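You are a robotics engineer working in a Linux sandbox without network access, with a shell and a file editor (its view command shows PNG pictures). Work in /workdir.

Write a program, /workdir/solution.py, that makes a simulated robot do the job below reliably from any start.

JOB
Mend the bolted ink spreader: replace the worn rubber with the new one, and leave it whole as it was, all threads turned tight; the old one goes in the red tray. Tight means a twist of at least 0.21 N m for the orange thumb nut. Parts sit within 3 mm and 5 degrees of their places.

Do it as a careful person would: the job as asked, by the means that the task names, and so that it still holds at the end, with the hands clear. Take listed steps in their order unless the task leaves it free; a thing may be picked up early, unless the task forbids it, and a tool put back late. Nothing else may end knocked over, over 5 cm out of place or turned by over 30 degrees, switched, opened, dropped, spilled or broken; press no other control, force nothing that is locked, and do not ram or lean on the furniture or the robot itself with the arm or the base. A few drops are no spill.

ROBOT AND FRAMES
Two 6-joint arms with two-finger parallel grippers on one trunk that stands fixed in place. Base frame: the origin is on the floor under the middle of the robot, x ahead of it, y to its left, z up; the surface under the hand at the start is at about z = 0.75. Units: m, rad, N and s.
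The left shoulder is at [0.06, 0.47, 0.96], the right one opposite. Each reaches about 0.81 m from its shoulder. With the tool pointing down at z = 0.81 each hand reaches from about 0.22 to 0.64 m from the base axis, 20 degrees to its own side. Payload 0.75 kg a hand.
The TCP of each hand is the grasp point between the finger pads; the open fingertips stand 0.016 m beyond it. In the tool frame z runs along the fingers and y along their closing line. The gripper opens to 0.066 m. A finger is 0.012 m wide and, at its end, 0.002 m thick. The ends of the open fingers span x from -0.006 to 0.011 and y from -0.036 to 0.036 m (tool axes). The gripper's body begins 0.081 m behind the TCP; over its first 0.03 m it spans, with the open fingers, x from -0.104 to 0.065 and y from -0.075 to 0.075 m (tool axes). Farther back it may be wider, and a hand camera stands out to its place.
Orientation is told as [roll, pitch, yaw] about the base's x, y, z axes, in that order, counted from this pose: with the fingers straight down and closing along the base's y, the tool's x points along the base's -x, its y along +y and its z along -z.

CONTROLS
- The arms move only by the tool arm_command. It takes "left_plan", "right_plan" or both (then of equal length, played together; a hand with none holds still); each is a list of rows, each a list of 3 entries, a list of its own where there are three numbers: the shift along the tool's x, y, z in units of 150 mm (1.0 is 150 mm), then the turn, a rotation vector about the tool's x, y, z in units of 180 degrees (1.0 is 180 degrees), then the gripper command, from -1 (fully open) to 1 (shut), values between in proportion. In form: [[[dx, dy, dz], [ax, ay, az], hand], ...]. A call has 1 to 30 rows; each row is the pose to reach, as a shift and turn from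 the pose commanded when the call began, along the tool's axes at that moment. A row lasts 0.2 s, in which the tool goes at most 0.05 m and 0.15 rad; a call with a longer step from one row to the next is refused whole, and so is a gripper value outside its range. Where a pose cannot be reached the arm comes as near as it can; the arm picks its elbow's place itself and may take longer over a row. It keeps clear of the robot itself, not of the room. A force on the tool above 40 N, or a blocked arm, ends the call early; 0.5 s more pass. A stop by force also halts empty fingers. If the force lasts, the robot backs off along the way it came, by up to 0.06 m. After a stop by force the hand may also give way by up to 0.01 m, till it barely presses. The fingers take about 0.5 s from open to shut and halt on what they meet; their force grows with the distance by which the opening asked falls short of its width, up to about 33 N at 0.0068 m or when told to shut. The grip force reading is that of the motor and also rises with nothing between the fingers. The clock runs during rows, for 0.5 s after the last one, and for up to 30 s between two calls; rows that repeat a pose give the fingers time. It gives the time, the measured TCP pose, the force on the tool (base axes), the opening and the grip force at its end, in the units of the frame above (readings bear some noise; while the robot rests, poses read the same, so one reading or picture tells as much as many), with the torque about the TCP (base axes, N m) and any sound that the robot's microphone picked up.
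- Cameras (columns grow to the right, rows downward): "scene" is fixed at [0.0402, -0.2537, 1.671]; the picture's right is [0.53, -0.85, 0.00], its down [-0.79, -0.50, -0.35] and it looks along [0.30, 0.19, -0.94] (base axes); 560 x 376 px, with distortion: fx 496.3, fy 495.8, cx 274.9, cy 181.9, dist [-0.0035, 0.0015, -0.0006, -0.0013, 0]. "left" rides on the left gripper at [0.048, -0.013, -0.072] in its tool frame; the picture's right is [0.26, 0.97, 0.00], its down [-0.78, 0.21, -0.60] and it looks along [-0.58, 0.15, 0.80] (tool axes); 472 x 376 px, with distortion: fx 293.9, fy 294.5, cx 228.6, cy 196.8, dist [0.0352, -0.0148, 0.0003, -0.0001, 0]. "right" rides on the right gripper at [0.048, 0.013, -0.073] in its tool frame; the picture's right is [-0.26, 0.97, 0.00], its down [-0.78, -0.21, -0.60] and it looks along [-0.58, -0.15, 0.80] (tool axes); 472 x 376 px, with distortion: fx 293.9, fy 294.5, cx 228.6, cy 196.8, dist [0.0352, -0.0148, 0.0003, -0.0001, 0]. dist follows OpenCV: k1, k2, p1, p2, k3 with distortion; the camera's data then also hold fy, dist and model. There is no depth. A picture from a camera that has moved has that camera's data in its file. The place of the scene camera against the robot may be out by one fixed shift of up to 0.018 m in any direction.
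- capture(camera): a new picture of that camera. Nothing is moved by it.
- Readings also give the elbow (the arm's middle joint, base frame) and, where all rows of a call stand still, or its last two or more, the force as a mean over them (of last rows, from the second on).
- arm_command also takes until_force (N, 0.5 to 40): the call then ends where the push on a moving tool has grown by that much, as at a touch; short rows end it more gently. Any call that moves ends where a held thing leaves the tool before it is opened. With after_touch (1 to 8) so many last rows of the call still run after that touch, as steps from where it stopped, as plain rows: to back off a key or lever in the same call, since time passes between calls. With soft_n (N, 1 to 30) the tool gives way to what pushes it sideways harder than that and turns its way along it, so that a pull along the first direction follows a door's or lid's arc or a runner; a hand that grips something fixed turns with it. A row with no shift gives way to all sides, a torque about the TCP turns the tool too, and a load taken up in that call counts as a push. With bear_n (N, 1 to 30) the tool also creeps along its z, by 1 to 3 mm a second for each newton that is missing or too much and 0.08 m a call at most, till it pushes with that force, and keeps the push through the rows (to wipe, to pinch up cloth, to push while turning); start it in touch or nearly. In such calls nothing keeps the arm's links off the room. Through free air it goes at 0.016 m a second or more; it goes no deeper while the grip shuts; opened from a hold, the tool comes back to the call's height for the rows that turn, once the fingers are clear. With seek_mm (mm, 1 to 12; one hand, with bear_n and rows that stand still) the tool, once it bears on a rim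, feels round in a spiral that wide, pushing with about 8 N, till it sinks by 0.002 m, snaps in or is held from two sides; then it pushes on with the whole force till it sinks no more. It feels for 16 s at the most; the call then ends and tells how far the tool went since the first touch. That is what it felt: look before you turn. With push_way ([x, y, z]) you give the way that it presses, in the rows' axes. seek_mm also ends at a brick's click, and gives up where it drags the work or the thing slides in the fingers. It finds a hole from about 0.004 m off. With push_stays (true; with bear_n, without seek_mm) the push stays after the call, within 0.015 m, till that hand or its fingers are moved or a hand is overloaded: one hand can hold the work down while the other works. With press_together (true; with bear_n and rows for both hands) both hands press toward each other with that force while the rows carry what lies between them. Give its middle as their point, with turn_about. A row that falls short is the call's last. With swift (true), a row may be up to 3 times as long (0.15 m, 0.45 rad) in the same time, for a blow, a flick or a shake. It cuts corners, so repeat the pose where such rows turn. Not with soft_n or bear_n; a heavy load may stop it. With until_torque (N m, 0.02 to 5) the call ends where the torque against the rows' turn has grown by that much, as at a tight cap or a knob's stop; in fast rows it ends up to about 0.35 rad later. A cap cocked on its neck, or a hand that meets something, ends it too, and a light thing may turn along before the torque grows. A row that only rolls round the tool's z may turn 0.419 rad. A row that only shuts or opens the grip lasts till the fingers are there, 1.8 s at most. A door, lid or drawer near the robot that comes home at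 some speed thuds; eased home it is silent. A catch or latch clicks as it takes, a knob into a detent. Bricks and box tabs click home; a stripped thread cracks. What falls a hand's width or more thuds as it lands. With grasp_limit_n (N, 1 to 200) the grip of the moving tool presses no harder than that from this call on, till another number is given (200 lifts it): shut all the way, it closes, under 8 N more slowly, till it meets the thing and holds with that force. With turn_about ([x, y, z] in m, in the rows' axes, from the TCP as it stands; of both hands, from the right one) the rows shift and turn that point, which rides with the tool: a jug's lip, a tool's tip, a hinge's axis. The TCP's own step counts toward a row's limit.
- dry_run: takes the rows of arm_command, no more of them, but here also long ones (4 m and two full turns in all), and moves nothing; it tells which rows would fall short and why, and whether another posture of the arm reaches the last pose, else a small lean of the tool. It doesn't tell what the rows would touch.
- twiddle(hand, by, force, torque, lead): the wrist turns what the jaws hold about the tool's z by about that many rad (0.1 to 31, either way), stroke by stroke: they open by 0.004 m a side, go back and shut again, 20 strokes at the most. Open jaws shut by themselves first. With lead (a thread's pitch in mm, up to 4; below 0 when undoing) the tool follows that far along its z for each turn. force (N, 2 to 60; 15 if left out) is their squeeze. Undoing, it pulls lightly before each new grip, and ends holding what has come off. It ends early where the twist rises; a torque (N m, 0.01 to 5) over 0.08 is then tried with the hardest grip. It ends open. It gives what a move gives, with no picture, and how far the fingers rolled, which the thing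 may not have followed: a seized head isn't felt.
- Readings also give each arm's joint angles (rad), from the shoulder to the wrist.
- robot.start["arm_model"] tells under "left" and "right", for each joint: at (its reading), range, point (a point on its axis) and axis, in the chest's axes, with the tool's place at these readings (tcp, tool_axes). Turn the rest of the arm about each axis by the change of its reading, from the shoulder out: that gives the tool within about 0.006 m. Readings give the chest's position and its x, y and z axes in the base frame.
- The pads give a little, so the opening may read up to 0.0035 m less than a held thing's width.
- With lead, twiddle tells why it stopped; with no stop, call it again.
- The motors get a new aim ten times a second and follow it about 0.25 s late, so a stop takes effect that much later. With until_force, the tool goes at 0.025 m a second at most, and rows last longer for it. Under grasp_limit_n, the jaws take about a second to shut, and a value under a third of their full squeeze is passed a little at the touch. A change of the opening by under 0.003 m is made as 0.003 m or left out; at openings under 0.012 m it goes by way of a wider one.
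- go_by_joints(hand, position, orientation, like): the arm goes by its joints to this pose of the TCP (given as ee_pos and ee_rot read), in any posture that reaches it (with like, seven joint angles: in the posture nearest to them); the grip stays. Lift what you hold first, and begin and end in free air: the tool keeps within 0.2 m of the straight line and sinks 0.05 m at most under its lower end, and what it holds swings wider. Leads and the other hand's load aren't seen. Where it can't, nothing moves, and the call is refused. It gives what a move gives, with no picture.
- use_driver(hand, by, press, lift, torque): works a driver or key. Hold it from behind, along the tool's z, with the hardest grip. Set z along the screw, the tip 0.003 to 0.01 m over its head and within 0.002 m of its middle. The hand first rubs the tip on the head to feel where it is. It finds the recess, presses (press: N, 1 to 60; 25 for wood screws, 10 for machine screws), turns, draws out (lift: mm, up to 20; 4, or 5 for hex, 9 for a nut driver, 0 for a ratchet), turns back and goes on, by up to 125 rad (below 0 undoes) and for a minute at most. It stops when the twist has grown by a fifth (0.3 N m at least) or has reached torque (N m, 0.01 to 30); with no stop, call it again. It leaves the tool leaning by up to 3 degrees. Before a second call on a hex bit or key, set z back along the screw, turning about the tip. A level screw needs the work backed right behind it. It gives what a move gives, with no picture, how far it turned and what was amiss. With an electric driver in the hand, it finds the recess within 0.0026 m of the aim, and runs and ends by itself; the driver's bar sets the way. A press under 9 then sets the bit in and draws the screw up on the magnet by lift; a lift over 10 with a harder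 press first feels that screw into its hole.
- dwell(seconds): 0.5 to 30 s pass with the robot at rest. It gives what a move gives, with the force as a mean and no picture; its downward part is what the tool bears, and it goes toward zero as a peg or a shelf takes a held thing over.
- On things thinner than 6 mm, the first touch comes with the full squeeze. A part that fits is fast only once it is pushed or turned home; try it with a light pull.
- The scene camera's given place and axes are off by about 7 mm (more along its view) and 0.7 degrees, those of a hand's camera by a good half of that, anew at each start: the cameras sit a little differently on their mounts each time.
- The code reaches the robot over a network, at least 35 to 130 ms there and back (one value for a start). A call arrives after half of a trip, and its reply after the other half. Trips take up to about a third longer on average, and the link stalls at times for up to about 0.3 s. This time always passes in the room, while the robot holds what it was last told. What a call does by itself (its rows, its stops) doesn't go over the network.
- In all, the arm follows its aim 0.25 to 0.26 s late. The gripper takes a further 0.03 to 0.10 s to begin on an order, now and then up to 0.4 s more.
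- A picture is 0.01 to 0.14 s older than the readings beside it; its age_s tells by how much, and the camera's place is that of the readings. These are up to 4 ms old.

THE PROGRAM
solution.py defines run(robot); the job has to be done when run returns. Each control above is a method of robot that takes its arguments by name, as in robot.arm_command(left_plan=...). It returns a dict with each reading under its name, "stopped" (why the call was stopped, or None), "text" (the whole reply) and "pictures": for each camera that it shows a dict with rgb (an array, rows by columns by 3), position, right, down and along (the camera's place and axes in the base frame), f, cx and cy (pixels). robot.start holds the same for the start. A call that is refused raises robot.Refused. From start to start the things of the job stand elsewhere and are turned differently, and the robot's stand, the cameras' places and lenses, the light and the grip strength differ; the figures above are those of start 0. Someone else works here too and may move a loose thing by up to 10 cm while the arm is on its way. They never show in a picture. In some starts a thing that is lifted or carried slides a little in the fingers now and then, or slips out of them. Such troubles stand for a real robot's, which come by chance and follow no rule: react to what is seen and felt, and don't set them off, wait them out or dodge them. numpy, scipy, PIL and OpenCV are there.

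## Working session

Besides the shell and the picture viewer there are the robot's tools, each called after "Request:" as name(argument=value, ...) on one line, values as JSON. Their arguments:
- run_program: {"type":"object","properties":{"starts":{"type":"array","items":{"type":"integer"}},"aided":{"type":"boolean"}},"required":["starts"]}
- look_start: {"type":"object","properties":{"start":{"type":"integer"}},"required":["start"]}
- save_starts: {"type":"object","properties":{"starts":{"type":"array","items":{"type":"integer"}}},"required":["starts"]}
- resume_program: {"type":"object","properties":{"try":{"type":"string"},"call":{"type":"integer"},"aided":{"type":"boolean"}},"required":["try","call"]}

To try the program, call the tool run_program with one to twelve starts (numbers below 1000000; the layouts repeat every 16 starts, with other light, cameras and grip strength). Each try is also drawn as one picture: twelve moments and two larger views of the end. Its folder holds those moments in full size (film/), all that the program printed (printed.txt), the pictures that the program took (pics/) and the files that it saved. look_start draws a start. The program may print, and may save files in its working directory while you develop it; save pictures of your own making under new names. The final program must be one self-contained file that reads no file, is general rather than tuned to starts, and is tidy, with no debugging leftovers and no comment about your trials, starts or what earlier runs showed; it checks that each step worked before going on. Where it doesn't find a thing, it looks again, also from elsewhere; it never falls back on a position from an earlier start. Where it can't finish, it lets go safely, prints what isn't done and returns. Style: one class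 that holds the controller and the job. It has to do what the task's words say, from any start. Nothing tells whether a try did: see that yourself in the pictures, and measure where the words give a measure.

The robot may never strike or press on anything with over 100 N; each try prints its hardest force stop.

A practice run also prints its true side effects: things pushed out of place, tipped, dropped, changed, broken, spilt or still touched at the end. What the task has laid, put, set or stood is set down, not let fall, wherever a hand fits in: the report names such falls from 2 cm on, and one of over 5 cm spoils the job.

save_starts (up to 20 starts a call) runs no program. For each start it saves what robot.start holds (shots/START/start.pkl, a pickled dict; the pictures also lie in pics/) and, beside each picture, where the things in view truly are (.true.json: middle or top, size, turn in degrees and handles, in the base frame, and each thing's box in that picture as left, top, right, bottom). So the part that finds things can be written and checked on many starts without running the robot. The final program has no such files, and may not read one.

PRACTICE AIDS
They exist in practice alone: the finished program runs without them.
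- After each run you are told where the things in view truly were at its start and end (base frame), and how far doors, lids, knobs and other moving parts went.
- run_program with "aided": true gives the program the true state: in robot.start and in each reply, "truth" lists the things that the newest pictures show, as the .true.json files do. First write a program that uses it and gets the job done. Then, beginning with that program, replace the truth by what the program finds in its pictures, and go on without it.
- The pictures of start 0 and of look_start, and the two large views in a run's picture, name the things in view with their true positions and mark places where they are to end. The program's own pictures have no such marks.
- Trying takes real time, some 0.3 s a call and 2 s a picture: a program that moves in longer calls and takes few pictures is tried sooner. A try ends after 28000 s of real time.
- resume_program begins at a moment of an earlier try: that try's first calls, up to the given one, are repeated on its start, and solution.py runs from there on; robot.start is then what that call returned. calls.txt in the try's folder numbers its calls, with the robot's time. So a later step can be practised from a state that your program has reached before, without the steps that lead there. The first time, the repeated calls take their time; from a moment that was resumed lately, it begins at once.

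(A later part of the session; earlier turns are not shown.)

Request:
run_program(starts=[188,189,194,196,193,200,201,202,203,204,205,206], aided=true)

```text
start 188: the program ran to its end; ended at 900 s after 505 calls; force stops 0; side effects: none; picture: runs/046_start188/film.png
truly, at the start (base frame, m): new rubber middle [0.334, 0.3, 0.769], turned -63.0 degrees; clamp bar middle [0.355, -0.06, 0.789], turned -90.0 degrees; orange thumb nut middle [0.355, -0.06, 0.802], turned -90.0 degrees; worn rubber middle [0.344, -0.06, 0.779], turned -90.0 degrees; red tray top [0.315, -0.275, 0.754], turned -88.0 degrees; spares board middle [0.356, 0.199, 0.758], turned -94.0 degrees; spreader handle middle [0.386, -0.06, 0.783], turned -90.0 degrees; spreader jig middle [0.375, -0.06, 0.762], turned -90.0 degrees; red tray middle [0.315, -0.275, 0.764], turned -88.0 degrees; spreader leaflet middle [0.585, -0.09, 0.883], turned -90.0 degrees; foam offcut middle [0.585, 0.194, 0.752], its own corners [[0.508, 0.275, 0.752], [0.495, 0.132, 0.752], [0.659, 0.137, 0.752], [0.676, 0.234, 0.752]], 100% lying open; flowered cloth middle [0.593, 0.262, 0.753], its own corners [[0.485, 0.375, 0.753], [0.475, 0.172, 0.751], [0.689, 0.23, 0.756], [0.665, 0.322, 0.752]], 100% lying open; cloth scrap middle [0.476, 0.358, 0.751], its own corners [[0.449, 0.404, 0.751], [0.454, 0.341, 0.751], [0.493, 0.314, 0.751], [0.513, 0.374, 0.751]], 100% lying open
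truly, at the end (base frame, m): new rubber middle [0.344, -0.06, 0.779], turned -90.0 degrees; clamp bar middle [0.355, -0.06, 0.789], turned -90.0 degrees; orange thumb nut middle [0.355, -0.06, 0.802], turned -151.0 degrees; worn rubber middle [0.315, -0.275, 0.758], turned -178.0 degrees; red tray top [0.315, -0.275, 0.754], turned -88.0 degrees; rubber band middle [0.408, -0.481, 0.751], turned -90.0 degrees; red tray middle [0.315, -0.275, 0.764], turned -88.0 degrees; jar lid middle [0.514, -0.526, 0.813], turned -90.0 degrees; cord offcut middle [0.461, -0.482, 0.752]; rubber band middle [0.43, -0.555, 0.754], turned -90.0 degrees; rubber band middle [0.432, -0.551, 0.752], turned -90.0 degrees; rubber band middle [0.439, -0.55, 0.755], turned -90.0 degrees; rubber band middle [0.438, -0.549, 0.751], turned -90.0 degrees; masking tape wad middle [0.382, -0.615, 0.758], turned -115.0 degrees; cloth scrap middle [0.476, 0.358, 0.751], its own corners [[0.449, 0.404, 0.751], [0.454, 0.341, 0.751], [0.493, 0.314, 0.751], [0.513, 0.374, 0.751]], 100% lying open; bottle cap middle [0.504, -0.653, 0.89], turned -162.0 degrees
108 dropped clamp bar (array([-13.,  12.,  46.]), 51)
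128 laid flat (array([-98.,  23.,   5.]), 0)
168 dropped worn rubber (array([ 18., -13.,  52.]), 21)
222 dropped new rubber (array([15., 14., 46.]), 51)
249 laid flat (array([-94.,  23.,  14.]), 0)
311 dropped clamp bar (array([27.,  1., 37.]), 134)
334 laid flat (array([-106.,   31.,    5.]), 180)
The spreader is mended and the worn rubber lies in the red tray.
calls 505 clock 900.1 real 1251

start 189: the program ran to its end; ended at 927 s after 508 calls; force stops 1, the hardest at 43 N; side effects: none; picture: runs/046_start189/film.png
truly, at the start (base frame, m): new rubber middle [0.388, 0.134, 0.763], turned -21.0 degrees; clamp bar middle [0.405, -0.16, 0.789], turned -90.0 degrees; orange thumb nut middle [0.405, -0.16, 0.802], turned -90.0 degrees; worn rubber middle [0.394, -0.16, 0.779], turned -90.0 degrees; red tray top [0.372, -0.39, 0.754], turned -87.0 degrees; red tray middle [0.372, -0.39, 0.764], turned -87.0 degrees; spreader handle middle [0.436, -0.16, 0.783], turned -90.0 degrees; spreader jig middle [0.425, -0.16, 0.762], turned -90.0 degrees; spares board middle [0.39, 0.103, 0.758], turned -94.0 degrees; spreader leaflet middle [0.618, -0.211, 0.883], turned -90.0 degrees; rubber band middle [0.459, -0.581, 0.751], turned -90.0 degrees; cord offcut middle [0.511, -0.582, 0.752]; cloth scrap middle [0.526, 0.258, 0.751], its own corners [[0.499, 0.304, 0.751], [0.504, 0.241, 0.751], [0.543, 0.214, 0.751], [0.563, 0.274, 0.751]], 100% lying open
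truly, at the end (base frame, m): new rubber middle [0.395, -0.159, 0.779], turned -91.0 degrees; clamp bar middle [0.405, -0.16, 0.789], turned -91.0 degrees; orange thumb nut middle [0.405, -0.159, 0.802], turned -158.0 degrees; worn rubber middle [0.371, -0.391, 0.758], turned 3.0 degrees; red tray top [0.373, -0.39, 0.754], turned -87.0 degrees; red tray middle [0.373, -0.39, 0.764], turned -87.0 degrees; rubber band middle [0.459, -0.581, 0.751], turned -90.0 degrees; cord offcut middle [0.511, -0.582, 0.752]; jar lid middle [0.564, -0.626, 0.813], turned -90.0 degrees; rubber band middle [0.48, -0.655, 0.754], turned -90.0 degrees; rubber band middle [0.482, -0.651, 0.752], turned -90.0 degrees; rubber band middle [0.489, -0.65, 0.755], turned -90.0 degrees; rubber band middle [0.488, -0.649, 0.751], turned -90.0 degrees; spreader handle middle [0.436, -0.16, 0.783], turned -91.0 degrees; spreader jig middle [0.425, -0.16, 0.762], turned -90.0 degrees; cloth scrap middle [0.526, 0.258, 0.751], its own corners [[0.499, 0.304, 0.751], [0.504, 0.241, 0.751], [0.543, 0.214, 0.751], [0.563, 0.274, 0.751]], 100% lying open
105 dropped clamp bar (array([-20.,  11.,  45.]), 96)
215 dropped worn rubber (array([16.,  5., 50.]), 34)
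237 laid flat (array([-98.,  25.,  14.]), 0)
341 dropped clamp bar (array([-73.,   4.,   5.]), 0)
354 the right arm was stopped: stopped in row 3 (right hand): the force on the tool passed its limit at 43 N (the readings are from after the stop); the c
The spreader is mended and the worn rubber lies in the red tray.
calls 508 clock 926.9 real 1352

start 194: the program ran to its end; ended at 908 s after 421 calls; force stops 0; side effects: none; picture: runs/046_start194/film.png
truly, at the start (base frame, m): new rubber middle [0.263, 0.303, 0.77], turned 101.0 degrees; clamp bar middle [0.355, -0.01, 0.789], turned -90.0 degrees; orange thumb nut middle [0.355, -0.01, 0.802], turned -90.0 degrees; worn rubber middle [0.344, -0.01, 0.779], turned -90.0 degrees; red tray top [0.352, -0.236, 0.754], turned -86.0 degrees; spreader handle middle [0.386, -0.01, 0.783], turned -90.0 degrees; spares board middle [0.346, 0.233, 0.758], turned -91.0 degrees; spreader jig middle [0.375, -0.01, 0.762], turned -90.0 degrees; red tray middle [0.352, -0.236, 0.764], turned -86.0 degrees; spreader leaflet middle [0.566, -0.042, 0.883], turned -91.0 degrees; foam offcut middle [0.585, 0.244, 0.752], its own corners [[0.508, 0.325, 0.752], [0.495, 0.182, 0.752], [0.659, 0.187, 0.752], [0.676, 0.284, 0.752]], 100% lying open; flowered cloth middle [0.593, 0.312, 0.753], its own corners [[0.485, 0.425, 0.753], [0.475, 0.222, 0.751], [0.689, 0.28, 0.756], [0.665, 0.372, 0.752]], 100% lying open; cloth scrap middle [0.476, 0.408, 0.751], its own corners [[0.449, 0.454, 0.751], [0.454, 0.391, 0.751], [0.493, 0.364, 0.751], [0.513, 0.424, 0.751]], 100% lying open; rubber band middle [0.408, -0.431, 0.751], turned -90.0 degrees; jar lid middle [0.514, -0.476, 0.813], turned -90.0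 degrees
truly, at the end (base frame, m): new rubber middle [0.263, 0.303, 0.77], turned 101.0 degrees; clamp bar middle [0.259, -0.041, 0.755], turned -90.0 degrees; orange thumb nut middle [0.256, 0.069, 0.758], turned -96.0 degrees; worn rubber middle [0.294, 0.016, 0.763], turned -90.0 degrees; red tray top [0.352, -0.236, 0.754], turned -86.0 degrees; rubber band middle [0.408, -0.431, 0.751], turned -90.0 degrees; jar lid middle [0.514, -0.476, 0.813], turned -90.0 degrees; masking tape wad middle [0.382, -0.565, 0.758], turned -115.0 degrees; rubber band middle [0.43, -0.505, 0.754], turned -90.0 degrees; rubber band middle [0.432, -0.501, 0.752], turned -90.0 degrees; rubber band middle [0.439, -0.5, 0.755], turned -90.0 degrees; rubber band middle [0.438, -0.499, 0.751], turned -90.0 degrees; cardboard sheet middle [0.325, -0.59, 0.752], turned -90.0 degrees; cord offcut middle [0.461, -0.432, 0.752]; cardboard disc middle [0.433, -0.56, 0.751], turned -90.0 degrees; pigment jar middle [0.514, -0.476, 0.784], turned -90.0 degrees
103 dropped clamp bar (array([ 29., -12.,  38.]), 122)
119 the right arm was stopped: stopped in row 6 (right hand): the held thing left the tool; the commanded pose is now the measured one
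233 dropped worn rubber (array([-56.,   1.,  15.]), 155)
255 the fingers do not get down beside the worn rubber
274 the fingers do not get down beside the worn rubber
289 the fingers do not get down beside the worn rubber
306 the fingers do not get down beside the worn rubber
318 something is in the way to the worn rubber
335 the fingers do not get down beside the worn rubber
352 the fingers do not get down beside the worn rubber
371 the fingers do not get down beside the worn rubber
389 the fingers do not get down beside the worn rubber
401 something is in the way to the worn rubber
417 the fingers do not get down beside the worn rubber
Not done: lay the worn rubber in the red tray; put the new rubber on; put the clamp bar on; screw the thumb nut on tight; check the whole spreader
calls 421 clock 907.6 real 1086

start 196: the program ran to its end; ended at 1077 s after 477 calls; force stops 0; side effects: none; picture: runs/046_start196/film.png
truly, at the start (base frame, m): new rubber middle [0.337, 0.268, 0.769], turned -141.0 degrees; clamp bar middle [0.405, -0.01, 0.789], turned -90.0 degrees; orange thumb nut middle [0.405, -0.01, 0.802], turned -90.0 degrees; worn rubber middle [0.394, -0.01, 0.779], turned -90.0 degrees; red tray top [0.369, -0.204, 0.754], turned -87.0 degrees; spares board middle [0.38, 0.27, 0.758], turned -87.0 degrees; spreader handle middle [0.436, -0.01, 0.783], turned -90.0 degrees; spreader jig middle [0.425, -0.01, 0.762], turned -90.0 degrees; red tray middle [0.369, -0.204, 0.764], turned -87.0 degrees; spreader leaflet middle [0.615, -0.044, 0.883], turned -88.0 degrees; foam offcut middle [0.635, 0.244, 0.752], its own corners [[0.558, 0.325, 0.752], [0.545, 0.182, 0.752], [0.709, 0.187, 0.752], [0.726, 0.284, 0.752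]], 100% lying open; flowered cloth middle [0.643, 0.311, 0.753], its own corners [[0.535, 0.425, 0.753], [0.525, 0.222, 0.751], [0.739, 0.28, 0.756], [0.715, 0.372, 0.752]], 100% lying open
truly, at the end (base frame, m): new rubber middle [0.393, -0.01, 0.78], turned -90.0 degrees; clamp bar middle [0.391, 0.005, 0.797], turned 89.0 degrees; orange thumb nut middle [0.302, -0.086, 0.758], turned -50.0 degrees; worn rubber middle [0.369, -0.203, 0.758], turned 4.0 degrees; cardboard sheet middle [0.375, -0.59, 0.752], turned -90.0 degrees; rubber band middle [0.458, -0.431, 0.751], turned -90.0 degrees; masking tape wad middle [0.432, -0.565, 0.758], turned -115.0 degrees; spares board middle [0.38, 0.27, 0.758], turned -87.0 degrees; rubber band middle [0.48, -0.505, 0.754], turned -90.0 degrees; rubber band middle [0.482, -0.501, 0.752], turned -90.0 degrees; rubber band middle [0.489, -0.5, 0.755], turned -90.0 degrees; rubber band middle [0.488, -0.499, 0.751], turned -90.0 degrees; cloth scrap middle [0.526, 0.408, 0.751], its own corners [[0.499, 0.454, 0.751], [0.504, 0.391, 0.751], [0.543, 0.364, 0.751], [0.563, 0.424, 0.751]], 100% lying open; bottle cap middle [0.554, -0.603, 0.89], turned -162.0 degrees; cord offcut middle [0.511, -0.432, 0.752]; jar lid middle [0.564, -0.476, 0.813], turned -90.0 degrees
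105 the clamp bar is not well in the hand
134 dropped clamp bar (array([ 28., -11.,  37.]), 134)
157 laid flat (array([-91.,  29.,   5.]), 180)
195 dropped worn rubber (array([-20.,  -1.,  34.]), 53)
216 laid flat (array([-87.,  30.,  14.]), 0)
272 dropped new rubber (array([-22.,  14.,  33.]), 46)
294 laid flat (array([-97.,  28.,  14.]), 0)
365 dropped clamp bar (array([-14.,  15.,  47.]), 125)
374 the clamp bar is not where it was
384 the clamp bar is not where it was
394 the clamp bar is not where it was
404 the clamp bar is not where it was
414 the clamp bar is not where it was
424 the clamp bar is not where it was
434 the clamp bar is not where it was
444 the clamp bar is not where it was
454 the clamp bar is not where it was
464 the clamp bar is not where it was
474 the clamp bar is not where it was
Not done: put the clamp bar on; screw the thumb nut on tight; check the whole spreader
calls 477 clock 1076.7 real 1322

start 193: the program ran to its end; ended at 903 s after 516 calls; force stops 0; side effects: none; picture: runs/046_start193/film.png
truly, at the start (base frame, m): new rubber middle [0.403, 0.328, 0.768], turned -170.0 degrees; clamp bar middle [0.405, 0.04, 0.789], turned -90.0 degrees; orange thumb nut middle [0.405, 0.04, 0.802], turned -90.0 degrees; worn rubber middle [0.394, 0.04, 0.779], turned -90.0 degrees; red tray top [0.385, -0.17, 0.754], turned -94.0 degrees; red tray middle [0.385, -0.17, 0.764], turned -94.0 degrees; spreader handle middle [0.436, 0.04, 0.783], turned -90.0 degrees; spreader jig middle [0.425, 0.04, 0.762], turned -90.0 degrees; spares board middle [0.379, 0.325, 0.758], turned -90.0 degrees; spreader leaflet middle [0.617, 0.011, 0.883], turned -91.0 degrees; rubber band middle [0.458, -0.381, 0.751],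 turned -90.0 degrees; foam offcut middle [0.635, 0.294, 0.752], its own corners [[0.558, 0.375, 0.752], [0.545, 0.232, 0.752], [0.709, 0.237, 0.752], [0.726, 0.334, 0.752]], 100% lying open; cord offcut middle [0.511, -0.382, 0.752]; flowered cloth middle [0.643, 0.361, 0.753], its own corners [[0.535, 0.475, 0.753], [0.525, 0.272, 0.751], [0.739, 0.33, 0.756], [0.715, 0.422, 0.752]], 100% lying open; cloth scrap middle [0.526, 0.458, 0.751], its own corners [[0.499, 0.504, 0.751], [0.504, 0.441, 0.751], [0.543, 0.414, 0.751], [0.563, 0.474, 0.751]], 100% lying open; jar lid middle [0.564, -0.426, 0.813], turned -90.0 degrees
truly, at the end (base frame, m): new rubber middle [0.395, 0.039, 0.779], turned -91.0 degrees; clamp bar middle [0.405, 0.04, 0.789], turned -91.0 degrees; orange thumb nut middle [0.405, 0.04, 0.802], turned -178.0 degrees; worn rubber middle [0.386, -0.169, 0.758], turned -4.0 degrees; red tray top [0.386, -0.169, 0.754], turned -94.0 degrees; spares board middle [0.379, 0.324, 0.758], turned -90.0 degrees; cardboard sheet middle [0.375, -0.54, 0.752], turned -90.0 degrees; masking tape wad middle [0.432, -0.515, 0.758], turned -115.0 degrees; bottle cap middle [0.554, -0.553, 0.89], turned -162.0 degrees; rubber band middle [0.458, -0.381, 0.751], turned -90.0 degrees; rubber band middle [0.48, -0.455, 0.754], turned -90.0 degrees; rubber band middle [0.482, -0.451, 0.752], turned -90.0 degrees; rubber band middle [0.489, -0.45, 0.755], turned -90.0 degrees; rubber band middle [0.488, -0.449, 0.751], turned -90.0 degrees; cardboard disc middle [0.483, -0.51, 0.751], turned -90.0 degrees; jar lid middle [0.564, -0.426, 0.813], turned -90.0 degrees
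117 dropped clamp bar (array([27., -1., 37.]), 138)
140 laid flat (array([-101.,  -26.,    5.]), 180)
178 dropped worn rubber (array([-11.,   1.,  46.]), 46)
200 laid flat (array([-105.,  -24.,   14.]), 0)
265 dropped new rubber (array([-20.,  -1.,  34.]), 54)
287 laid flat (array([-104.,  -27.,   14.]), 0)
348 dropped clamp bar (array([-75.,  11.,   5.]), 180)
405 the thumb nut does not get down to its place on the spreader
The spreader is mended and the worn rubber lies in the red tray.
calls 516 clock 902.9 real 1233

start 200: the program ran to its end; ended at 987 s after 524 calls; force stops 0; side effects: none; picture: runs/046_start200/film.png
truly, at the start (base frame, m): new rubber middle [0.323, 0.341, 0.771], turned 98.0 degrees; clamp bar middle [0.405, 0.04, 0.789], turned -90.0 degrees; orange thumb nut middle [0.405, 0.04, 0.802], turned -90.0 degrees; worn rubber middle [0.394, 0.04, 0.779], turned -90.0 degrees; red tray top [0.37, -0.206, 0.754], turned -83.0 degrees; red tray middle [0.37, -0.206, 0.764], turned -83.0 degrees; spreader handle middle [0.436, 0.04, 0.783], turned -90.0 degrees; spreader jig middle [0.425, 0.04, 0.762], turned -90.0 degrees; spares board middle [0.405, 0.306, 0.758], turned -91.0 degrees; spreader leaflet middle [0.635, 0.01, 0.883], turned -90.0 degrees; rubber band middle [0.459, -0.381, 0.751], turned -90.0 degrees; cord offcut middle [0.511, -0.382, 0.752]; jar lid middle [0.564, -0.426, 0.813], turned -90.0 degrees; rubber band middle [0.489, -0.45, 0.755], turned -90.0 degrees; rubber band middle [0.482, -0.451, 0.752], turned -90.0 degrees; rubber band middle [0.488, -0.449, 0.751], turned -90.0 degrees
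truly, at the end (base frame, m): new rubber middle [0.394, 0.04, 0.779], turned 90.0 degrees; clamp bar middle [0.429, 0.042, 0.786], turned -90.0 degrees; orange thumb nut middle [0.305, 0.115, 0.758], turned -51.0 degrees; worn rubber middle [0.37, -0.206, 0.758], turned -173.0 degrees; red tray top [0.371, -0.205, 0.754], turned -83.0 degrees; cardboard sheet middle [0.375, -0.54, 0.752], turned -90.0 degrees; masking tape wad middle [0.432, -0.515, 0.758], turned -115.0 degrees; rubber band middle [0.459, -0.381, 0.751], turned -90.0 degrees; spares board middle [0.405, 0.306, 0.758], turned -91.0 degrees; bottle cap middle [0.554, -0.553, 0.89], turned -162.0 degrees; rubber band middle [0.48, -0.455, 0.754], turned -90.0 degrees; rubber band middle [0.482, -0.451, 0.752], turned -90.0 degrees; rubber band middle [0.489, -0.45, 0.755], turned -90.0 degrees; rubber band middle [0.488, -0.449, 0.751], turned -90.0 degrees; cardboard disc middle [0.483, -0.51, 0.751], turned -90.0 degrees; jar lid middle [0.564, -0.426, 0.813], turned -90.0 degrees
115 dropped clamp bar (array([ 26., -15.,  37.]), 139)
139 laid flat []
179 dropped worn rubber []
201 laid flat (array([-114.,  -31.,   14.]), 0)
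267 dropped new rubber (array([-55.,   3.,  16.]), 154)
278 the fingers do not get down beside the new rubber
292 the fingers do not get down beside the new rubber
306 the fingers do not get down beside the new rubber
359 the clamp bar has moved
380 dropped clamp bar (array([24.,  1., 36.]), 20)
390 something is in the way to the clamp bar
402 something is in the way to the clamp bar
417 the fingers do not get down beside the clamp bar
432 the fingers do not get down beside the clamp bar
446 the fingers do not get down beside the clamp bar
461 the fingers do not get down beside the clamp bar
475 the fingers do not get down beside the clamp bar
487 something is in the way to the clamp bar
503 the fingers do not get down beside the clamp bar
520 the fingers do not get down beside the clamp bar
Not done: put the clamp bar on; screw the thumb nut on tight; check the whole spreader
calls 524 clock 986.7 real 1279

start 201: the program ran to its end; ended at 785 s after 483 calls; force stops 2, the hardest at 43 N; side effects: none; picture: runs/046_start201/film.png
truly, at the start (base frame, m): new rubber middle [0.424, 0.117, 0.77], turned -163.0 degrees; clamp bar middle [0.405, -0.11, 0.789], turned -90.0 degrees; orange thumb nut middle [0.405, -0.11, 0.802], turned -90.0 degrees; worn rubber middle [0.394, -0.11, 0.779], turned -90.0 degrees; red tray top [0.376, -0.343, 0.754], turned -102.0 degrees; spares board middle [0.375, 0.127, 0.758], turned -91.0 degrees; spreader handle middle [0.436, -0.11, 0.783], turned -90.0 degrees; spreader jig middle [0.425, -0.11, 0.762], turned -90.0 degrees; red tray middle [0.376, -0.343, 0.764], turned -102.0 degrees; spreader leaflet middle [0.626, -0.146, 0.883], turned -89.0 degrees; rubber band middle [0.458, -0.531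, 0.751], turned -90.0 degrees; foam offcut middle [0.635, 0.144, 0.752], its own corners [[0.558, 0.225, 0.752], [0.545, 0.082, 0.752], [0.709, 0.087, 0.752], [0.726, 0.184, 0.752]], 100% lying open; cord offcut middle [0.511, -0.532, 0.752]; jar lid middle [0.564, -0.576, 0.813], turned -90.0 degrees; flowered cloth middle [0.643, 0.211, 0.753], its own corners [[0.535, 0.325, 0.753], [0.525, 0.122, 0.751], [0.739, 0.18, 0.756], [0.715, 0.272, 0.752]], 100% lying open; cloth scrap middle [0.526, 0.308, 0.751], its own corners [[0.499, 0.354, 0.751], [0.504, 0.291, 0.751], [0.543, 0.264, 0.751], [0.563, 0.324, 0.751]], 100% lying open
truly, at the end (base frame, m): new rubber middle [0.395, -0.109, 0.779], turned -91.0 degrees; clamp bar middle [0.406, -0.109, 0.789], turned -91.0 degrees; orange thumb nut middle [0.405, -0.109, 0.802], turned -143.0 degrees; worn rubber middle [0.376, -0.343, 0.758], turned -12.0 degrees; red tray top [0.376, -0.343, 0.754], turned -102.0 degrees; red tray middle [0.376, -0.343, 0.764], turned -102.0 degrees; rubber band middle [0.458, -0.531, 0.751], turned -90.0 degrees; cord offcut middle [0.511, -0.532, 0.752]; rubber band middle [0.48, -0.605, 0.754], turned -90.0 degrees; rubber band middle [0.482, -0.601, 0.752], turned -90.0 degrees; rubber band middle [0.489, -0.6, 0.755], turned -90.0 degrees; rubber band middle [0.488, -0.599, 0.751], turned -90.0 degrees; jar lid middle [0.564, -0.576, 0.813], turned -90.0 degrees; masking tape wad middle [0.432, -0.665, 0.758], turned -115.0 degrees; cloth scrap middle [0.526, 0.308, 0.751], its own corners [[0.499, 0.354, 0.751], [0.504, 0.291, 0.751], [0.543, 0.264, 0.751], [0.563, 0.324, 0.751]], 100% lying open; cardboard sheet middle [0.375, -0.69, 0.752], turned -90.0 degrees
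111 dropped clamp bar (array([-72.,  -3.,   5.]), 0)
121 the right arm was stopped: stopped in row 3 (right hand): the force on the tool passed its limit at 42 N (the readings are from after the stop); the c
134 the fingers do not get down beside the clamp bar
136 the right arm was stopped: stopped in row 1 (right hand): the force on the tool passed its limit at 43 N (the readings are from after the stop); the c
148 the fingers do not get down beside the clamp bar
297 dropped clamp bar (array([27., -9., 37.]), 137)
320 laid flat (array([-98.,  27.,   5.]), 180)
The spreader is mended and the worn rubber lies in the red tray.
calls 483 clock 784.7 real 1147

start 202: the program ran to its end; ended at 766 s after 453 calls; force stops 0; side effects: none; picture: runs/046_start202/film.png
truly, at the start (base frame, m): new rubber middle [0.482, 0.181, 0.771], turned 169.0 degrees; clamp bar middle [0.455, -0.16, 0.789], turned -90.0 degrees; orange thumb nut middle [0.455, -0.16, 0.802], turned -90.0 degrees; worn rubber middle [0.444, -0.16, 0.779], turned -90.0 degrees; red tray top [0.435, -0.389, 0.754], turned -89.0 degrees; red tray middle [0.435, -0.389, 0.764], turned -89.0 degrees; spreader handle middle [0.486, -0.16, 0.783], turned -90.0 degrees; spreader jig middle [0.475, -0.16, 0.762], turned -90.0 degrees; spares board middle [0.457, 0.102, 0.758], turned -91.0 degrees; spreader leaflet middle [0.685, -0.19, 0.883], turned -90.0 degrees; rubber band middle [0.509, -0.581, 0.751], turned -90.0 degrees
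truly, at the end (base frame, m): new rubber middle [0.445, -0.16, 0.779], turned -91.0 degrees; clamp bar middle [0.454, -0.16, 0.789], turned -90.0 degrees; orange thumb nut middle [0.455, -0.16, 0.802], turned -127.0 degrees; worn rubber middle [0.435, -0.388, 0.758], turned 1.0 degrees; red tray top [0.435, -0.389, 0.754], turned -89.0 degrees; red tray middle [0.435, -0.389, 0.764], turned -89.0 degrees; rubber band middle [0.509, -0.581, 0.751], turned -90.0 degrees; cord offcut middle [0.561, -0.582, 0.752]; rubber band middle [0.53, -0.655, 0.754], turned -90.0 degrees; rubber band middle [0.532, -0.651, 0.752], turned -90.0 degrees; rubber band middle [0.539, -0.65, 0.755], turned -90.0 degrees; rubber band middle [0.538, -0.649, 0.751], turned -90.0 degrees; jar lid middle [0.614, -0.626, 0.813], turned -90.0 degrees; masking tape wad middle [0.482, -0.715, 0.758], turned -115.0 degrees; cardboard sheet middle [0.425, -0.74, 0.752], turned -90.0 degrees; spreader handle middle [0.486, -0.16, 0.783], turned -91.0 degrees
99 the right arm was stopped: stopped in row 4 (right hand): the held thing left the tool; the commanded pose is now the measured one
130 dropped clamp bar (array([-75.,   5.,   5.]), 0)
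186 dropped worn rubber (array([38.,  1., 43.]), 180)
285 dropped clamp bar (array([-69.,  -3.,   5.]), 0)
The spreader is mended and the worn rubber lies in the red tray.
calls 453 clock 765.5 real 1152

start 203: the program ran to its end; ended at 1319 s after 712 calls; force stops 0; side effects: none; picture: runs/046_start203/film.png
truly, at the start (base frame, m): new rubber middle [0.5, 0.145, 0.77], turned 110.0 degrees; clamp bar middle [0.455, -0.06, 0.789], turned -90.0 degrees; orange thumb nut middle [0.455, -0.06, 0.802], turned -90.0 degrees; worn rubber middle [0.444, -0.06, 0.779], turned -90.0 degrees; red tray top [0.461, -0.309, 0.754], turned -92.0 degrees; spares board middle [0.44, 0.198, 0.758], turned -99.0 degrees; spreader handle middle [0.486, -0.06, 0.783], turned -90.0 degrees; spreader jig middle [0.475, -0.06, 0.762], turned -90.0 degrees; red tray middle [0.461, -0.309, 0.764], turned -92.0 degrees; spreader leaflet middle [0.685, -0.09, 0.883], turned -90.0 degrees; foam offcut middle [0.685, 0.194, 0.752], its own corners [[0.608, 0.275, 0.752], [0.595, 0.132, 0.752], [0.759, 0.137, 0.752], [0.776, 0.234, 0.752]], 100% lying open; cloth scrap middle [0.576, 0.358, 0.751], its own corners [[0.549, 0.404, 0.751], [0.554, 0.341, 0.751], [0.593, 0.314, 0.751], [0.613, 0.374, 0.751]], 100% lying open; flowered cloth middle [0.693, 0.261, 0.753], its own corners [[0.585, 0.375, 0.753], [0.575, 0.172, 0.751], [0.789, 0.23, 0.756], [0.765, 0.322, 0.752]], 100% lying open; rubber band middle [0.508, -0.481, 0.751], turned -90.0 degrees
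truly, at the end (base frame, m): worn rubber middle [0.461, -0.308, 0.758], turned -2.0 degrees; red tray top [0.461, -0.308, 0.754], turned -92.0 degrees; red tray middle [0.461, -0.308, 0.764], turned -92.0 degrees; rubber band middle [0.508, -0.481, 0.751], turned -90.0 degrees; cardboard sheet middle [0.425, -0.64, 0.752], turned -90.0 degrees; masking tape wad middle [0.482, -0.615, 0.758], turned -115.0 degrees; rubber band middle [0.53, -0.555, 0.754], turned -90.0 degrees; rubber band middle [0.532, -0.551, 0.752], turned -90.0 degrees; spares board middle [0.44, 0.198, 0.758], turned -99.0 degrees; rubber band middle [0.539, -0.55, 0.755], turned -90.0 degrees; rubber band middle [0.538, -0.549, 0.751], turned -90.0 degrees; cord offcut middle [0.561, -0.482, 0.752]; cloth scrap middle [0.576, 0.358, 0.751], its own corners [[0.549, 0.404, 0.751], [0.554, 0.341, 0.751], [0.593, 0.314, 0.751], [0.613, 0.374, 0.751]], 100% lying open; cardboard disc middle [0.533, -0.61, 0.751], turned -90.0 degrees; jar lid middle [0.614, -0.526, 0.813], turned -90.0 degrees; bottle cap middle [0.604, -0.653, 0.89], turned -162.0 degrees
192 the right arm was stopped: stopped in row 9 (right hand): the held thing left the tool; the commanded pose is now the measured one
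250 dropped clamp bar (array([-22.,   4.,  45.]), 98)
347 the clamp bar is not between the fingers
380 the clamp bar does not get down to its place on the spreader
402 the clamp bar does not get down to its place on the spreader
428 the clamp bar does not get down to its place on the spreader
474 the clamp bar does not get down to its place on the spreader
492 the clamp bar does not get down to its place on the spreader
506 the clamp bar does not get down to its place on the spreader
533 the right arm was stopped: stopped in row 5 (right hand): the held thing left the tool; the commanded pose is now the measured one
569 the clamp bar does not get down to its place on the spreader
The spreader is mended and the worn rubber lies in the red tray.
calls 712 clock 1319.1 real 1750

start 204: the program ran to its end; ended at 308 s after 178 calls; force stops 23, the hardest at 58 N; side effects: sq handle was pushed out of place; sq worn is still touched; sq bar is still touched; picture: runs/046_start204/film.png
truly, at the start (base frame, m): new rubber middle [0.334, 0.3, 0.769], turned -63.0 degrees; clamp bar middle [0.355, -0.06, 0.789], turned -90.0 degrees; orange thumb nut middle [0.355, -0.06, 0.802], turned -90.0 degrees; worn rubber middle [0.344, -0.06, 0.779], turned -90.0 degrees; red tray top [0.315, -0.275, 0.754], turned -88.0 degrees; spares board middle [0.356, 0.199, 0.758], turned -94.0 degrees; spreader handle middle [0.386, -0.06, 0.783], turned -90.0 degrees; spreader jig middle [0.375, -0.06, 0.762], turned -90.0 degrees; red tray middle [0.315, -0.275, 0.764], turned -88.0 degrees; spreader leaflet middle [0.585, -0.09, 0.883], turned -90.0 degrees; foam offcut middle [0.585, 0.194, 0.752], its own corners [[0.508, 0.275, 0.752], [0.495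, 0.132, 0.752], [0.659, 0.137, 0.752], [0.676, 0.234, 0.752]], 100% lying open; flowered cloth middle [0.593, 0.262, 0.753], its own corners [[0.485, 0.375, 0.753], [0.475, 0.172, 0.751], [0.689, 0.23, 0.756], [0.665, 0.322, 0.752]], 100% lying open; cloth scrap middle [0.476, 0.358, 0.751], its own corners [[0.449, 0.404, 0.751], [0.454, 0.341, 0.751], [0.493, 0.314, 0.751], [0.513, 0.374, 0.751]], 100% lying open; rubber band middle [0.408, -0.481, 0.751], turned -90.0 degrees
truly, at the end (base frame, m): new rubber middle [0.334, 0.3, 0.769], turned -63.0 degrees; clamp bar middle [0.266, -0.146, 0.788], turned -74.0 degrees; orange thumb nut middle [0.264, -0.146, 0.8], turned -76.0 degrees; worn rubber middle [0.257, -0.151, 0.776], turned -73.0 degrees; red tray top [0.311, -0.281, 0.754], turned -91.0 degrees; spreader handle middle [0.296, -0.138, 0.788], turned -73.0 degrees; spreader jig middle [0.381, -0.062, 0.762], turned -69.0 degrees; red tray middle [0.311, -0.281, 0.764], turned -91.0 degrees; cloth scrap middle [0.476, 0.358, 0.751], its own corners [[0.449, 0.404, 0.751], [0.454, 0.341, 0.751], [0.493, 0.314, 0.751], [0.513, 0.374, 0.751]], 100% lying open; spreader leaflet middle [0.585, -0.09, 0.883], turned -90.0 degrees; spares board middle [0.356, 0.199, 0.758], turned -94.0 degrees; rubber band middle [0.408, -0.481, 0.751], turned -90.0 degrees; flowered cloth middle [0.593, 0.262, 0.753], its own corners [[0.485, 0.375, 0.753], [0.475, 0.172, 0.751], [0.689, 0.23, 0.756], [0.665, 0.322, 0.752]], 100% lying open; cord offcut middle [0.461, -0.482, 0.752]; foam offcut middle [0.585, 0.194, 0.752], its own corners [[0.508, 0.275, 0.752], [0.495, 0.132, 0.752], [0.659, 0.137, 0.752], [0.676, 0.234, 0.752]], 100% lying open
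its limit at 41 N (the readings are from after the stop); the c
112 the right arm was stopped: stopped in row 3 (right hand): the force on the tool passed its limit at 52 N (the readings are from after the stop); the c
117 the right arm was stopped: stopped in row 3 (right hand): the force on the tool passed its limit at 45 N (the readings are from after the stop); the c
121 the right arm was stopped: stopped in row 3 (right hand): the force on the tool passed its limit at 47 N (the readings are from after the stop); the c
127 the right arm was stopped: stopped in row 3 (right hand): the force on the tool passed its limit at 52 N (the readings are from after the stop); the c
133 the right arm was stopped: stopped in row 3 (right hand): the force on the tool passed its limit at 47 N (the readings are from after the stop); the c
139 the right arm was stopped: stopped in row 3 (right hand): the force on the tool passed its limit at 58 N (the readings are from after the stop); the c
145 the right arm was stopped: stopped in row 3 (right hand): the force on the tool passed its limit at 44 N (the readings are from after the stop); the c
150 the right arm was stopped: stopped in row 7 (right hand): the force on the tool passed its limit at 40 N (the readings are from after the stop); the c
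155 the right arm was stopped: stopped in row 7 (right hand): the force on the tool passed its limit at 42 N (the readings are from after the stop); the c
160 the right arm was stopped: stopped in row 7 (right hand): the force on the tool passed its limit at 41 N (the readings are from after the stop); the c
164 the right arm was stopped: stopped in row 6 (right hand): the force on the tool passed its limit at 40 N (the readings are from after the stop); the c
168 the right arm was stopped: stopped in row 6 (right hand): the force on the tool passed its limit at 48 N (the readings are from after the stop); the c
173 the right arm was stopped: stopped in row 6 (right hand): the force on the tool passed its limit at 40 N (the readings are from after the stop); the c
178 the right arm was stopped: stopped in row 7 (right hand): the force on the tool passed its limit at 40 N (the readings are from after the stop); the c
Not done: take the thumb nut off; check the spreader; take the clamp bar off; check the spreader; lay the worn rubber in the red tray; put the new rubber on; put the clamp bar on; screw the thumb nut on tight; check the whole spreader
calls 178 clock 307.7 real 629

start 205: the program ran to its end; ended at 757 s after 445 calls; force stops 0; side effects: none; picture: runs/046_start205/film.png
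truly, at the start (base frame, m): new rubber middle [0.388, 0.134, 0.763], turned -21.0 degrees; clamp bar middle [0.405, -0.16, 0.789], turned -90.0 degrees; orange thumb nut middle [0.405, -0.16, 0.802], turned -90.0 degrees; worn rubber middle [0.394, -0.16, 0.779], turned -90.0 degrees; red tray top [0.372, -0.39, 0.754], turned -87.0 degrees; spares board middle [0.39, 0.103, 0.758], turned -94.0 degrees; spreader handle middle [0.436, -0.16, 0.783], turned -90.0 degrees; spreader jig middle [0.425, -0.16, 0.762], turned -90.0 degrees; red tray middle [0.372, -0.39, 0.764], turned -87.0 degrees; foam offcut middle [0.635, 0.094, 0.752], its own corners [[0.558, 0.175, 0.752], [0.545, 0.032, 0.752], [0.709, 0.037, 0.752], [0.726, 0.134, 0.752]], 100% lying open; cloth scrap middle [0.526, 0.258, 0.751], its own corners [[0.499, 0.304, 0.751], [0.504, 0.241, 0.751], [0.543, 0.214, 0.751], [0.563, 0.274, 0.751]], 100% lying open; flowered cloth middle [0.643, 0.161, 0.753], its own corners [[0.535, 0.275, 0.753], [0.525, 0.072, 0.751], [0.739, 0.13, 0.756], [0.715, 0.222, 0.752]], 100% lying open; spreader leaflet middle [0.618, -0.211, 0.883], turned -90.0 degrees; rubber band middle [0.458, -0.581, 0.751], turned -90.0 degrees
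truly, at the end (base frame, m): new rubber middle [0.395, -0.16, 0.779], turned -91.0 degrees; clamp bar middle [0.405, -0.16, 0.789], turned -91.0 degrees; orange thumb nut middle [0.405, -0.159, 0.802], turned -99.0 degrees; worn rubber middle [0.372, -0.389, 0.758], turned -177.0 degrees; red tray top [0.372, -0.39, 0.754], turned -87.0 degrees; red tray middle [0.372, -0.39, 0.764], turned -87.0 degrees; rubber band middle [0.458, -0.581, 0.751], turned -90.0 degrees; cord offcut middle [0.511, -0.582, 0.752]; jar lid middle [0.564, -0.626, 0.813], turned -90.0 degrees; rubber band middle [0.48, -0.655, 0.754], turned -90.0 degrees; rubber band middle [0.482, -0.651, 0.752], turned -90.0 degrees; rubber band middle [0.489, -0.65, 0.755], turned -90.0 degrees; rubber band middle [0.488, -0.649, 0.751], turned -90.0 degrees; spreader handle middle [0.436, -0.16, 0.783], turned -91.0 degrees; spreader jig middle [0.425, -0.16, 0.762], turned -90.0 degrees; cloth scrap middle [0.526, 0.258, 0.751], its own corners [[0.499, 0.304, 0.751], [0.504, 0.241, 0.751], [0.543, 0.214, 0.751], [0.563, 0.274, 0.751]], 100% lying open
103 dropped clamp bar (array([-73.,  -3.,   5.]), 0)
171 dropped worn rubber (array([12.,  1., 47.]), 59)
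192 laid flat (array([-96.,  20.,  14.]), 0)
299 dropped clamp bar (array([-32.,  -1.,  36.]), 170)
331 the thumb nut has moved
The spreader is mended and the worn rubber lies in the red tray.
calls 445 clock 756.5 real 1089

start 206: the program ran to its end; ended at 840 s after 470 calls; force stops 0; side effects: none; picture: runs/046_start206/film.png
truly, at the start (base frame, m): new rubber middle [0.294, 0.218, 0.765], turned -118.0 degrees; clamp bar middle [0.355, -0.16, 0.789], turned -90.0 degrees; orange thumb nut middle [0.355, -0.16, 0.802], turned -90.0 degrees; worn rubber middle [0.344, -0.16, 0.779], turned -90.0 degrees; red tray top [0.337, -0.359, 0.754], turned -92.0 degrees; spares board middle [0.349, 0.087, 0.758], turned -93.0 degrees; red tray middle [0.337, -0.359, 0.764], turned -92.0 degrees; spreader leaflet middle [0.57, -0.189, 0.883], turned -89.0 degrees; spreader handle middle [0.386, -0.16, 0.783], turned -90.0 degrees; spreader jig middle [0.375, -0.16, 0.762], turned -90.0 degrees; foam offcut middle [0.585, 0.094, 0.752], its own corners [[0.508, 0.175, 0.752], [0.495, 0.032, 0.752], [0.659, 0.037, 0.752], [0.676, 0.134, 0.752]], 100% lying open; rubber band middle [0.409, -0.581, 0.751], turned -90.0 degrees; jar lid middle [0.514, -0.626, 0.813], turned -90.0 degrees; flowered cloth middle [0.593, 0.162, 0.753], its own corners [[0.485, 0.275, 0.753], [0.475, 0.072, 0.751], [0.689, 0.13, 0.756], [0.665, 0.222, 0.752]], 100% lying open; cord offcut middle [0.461, -0.582, 0.752]; cloth scrap middle [0.476, 0.258, 0.751], its own corners [[0.449, 0.304, 0.751], [0.454, 0.241, 0.751], [0.493, 0.214, 0.751], [0.513, 0.274, 0.751]], 100% lying open
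truly, at the end (base frame, m): new rubber middle [0.344, -0.16, 0.779], turned -91.0 degrees; clamp bar middle [0.355, -0.16, 0.789], turned -91.0 degrees; orange thumb nut middle [0.355, -0.159, 0.802], turned -141.0 degrees; worn rubber middle [0.338, -0.358, 0.758], turned -2.0 degrees; red tray top [0.339, -0.358, 0.754], turned -92.0 degrees; red tray middle [0.339, -0.358, 0.764], turned -92.0 degrees; rubber band middle [0.409, -0.581, 0.751], turned -90.0 degrees; cord offcut middle [0.461, -0.582, 0.752]; jar lid middle [0.514, -0.626, 0.813], turned -90.0 degrees; rubber band middle [0.43, -0.655, 0.754], turned -90.0 degrees; rubber band middle [0.439, -0.65, 0.755], turned -90.0 degrees; rubber band middle [0.432, -0.651, 0.752], turned -90.0 degrees; rubber band middle [0.438, -0.649, 0.751], turned -90.0 degrees; cloth scrap middle [0.476, 0.258, 0.751], its own corners [[0.449, 0.304, 0.751], [0.454, 0.241, 0.751], [0.493, 0.214, 0.751], [0.513, 0.274, 0.751]], 100% lying open; pigment jar middle [0.514, -0.626, 0.784], turned -90.0 degrees; masking tape wad middle [0.382, -0.715, 0.758], turned -115.0 degrees
116 dropped clamp bar (array([-79.,  -7.,   5.]), 0)
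127 the clamp bar is not between the fingers
178 dropped worn rubber (array([-22.,   2.,  32.]), 45)
200 laid flat (array([-104.,   26.,   14.]), 0)
296 dropped clamp bar (array([27., -7., 37.]), 137)
319 laid flat (array([-104.,   24.,    5.]), 180)
The spreader is mended and the worn rubber lies in the red tray.
calls 470 clock 839.6 real 1214
```

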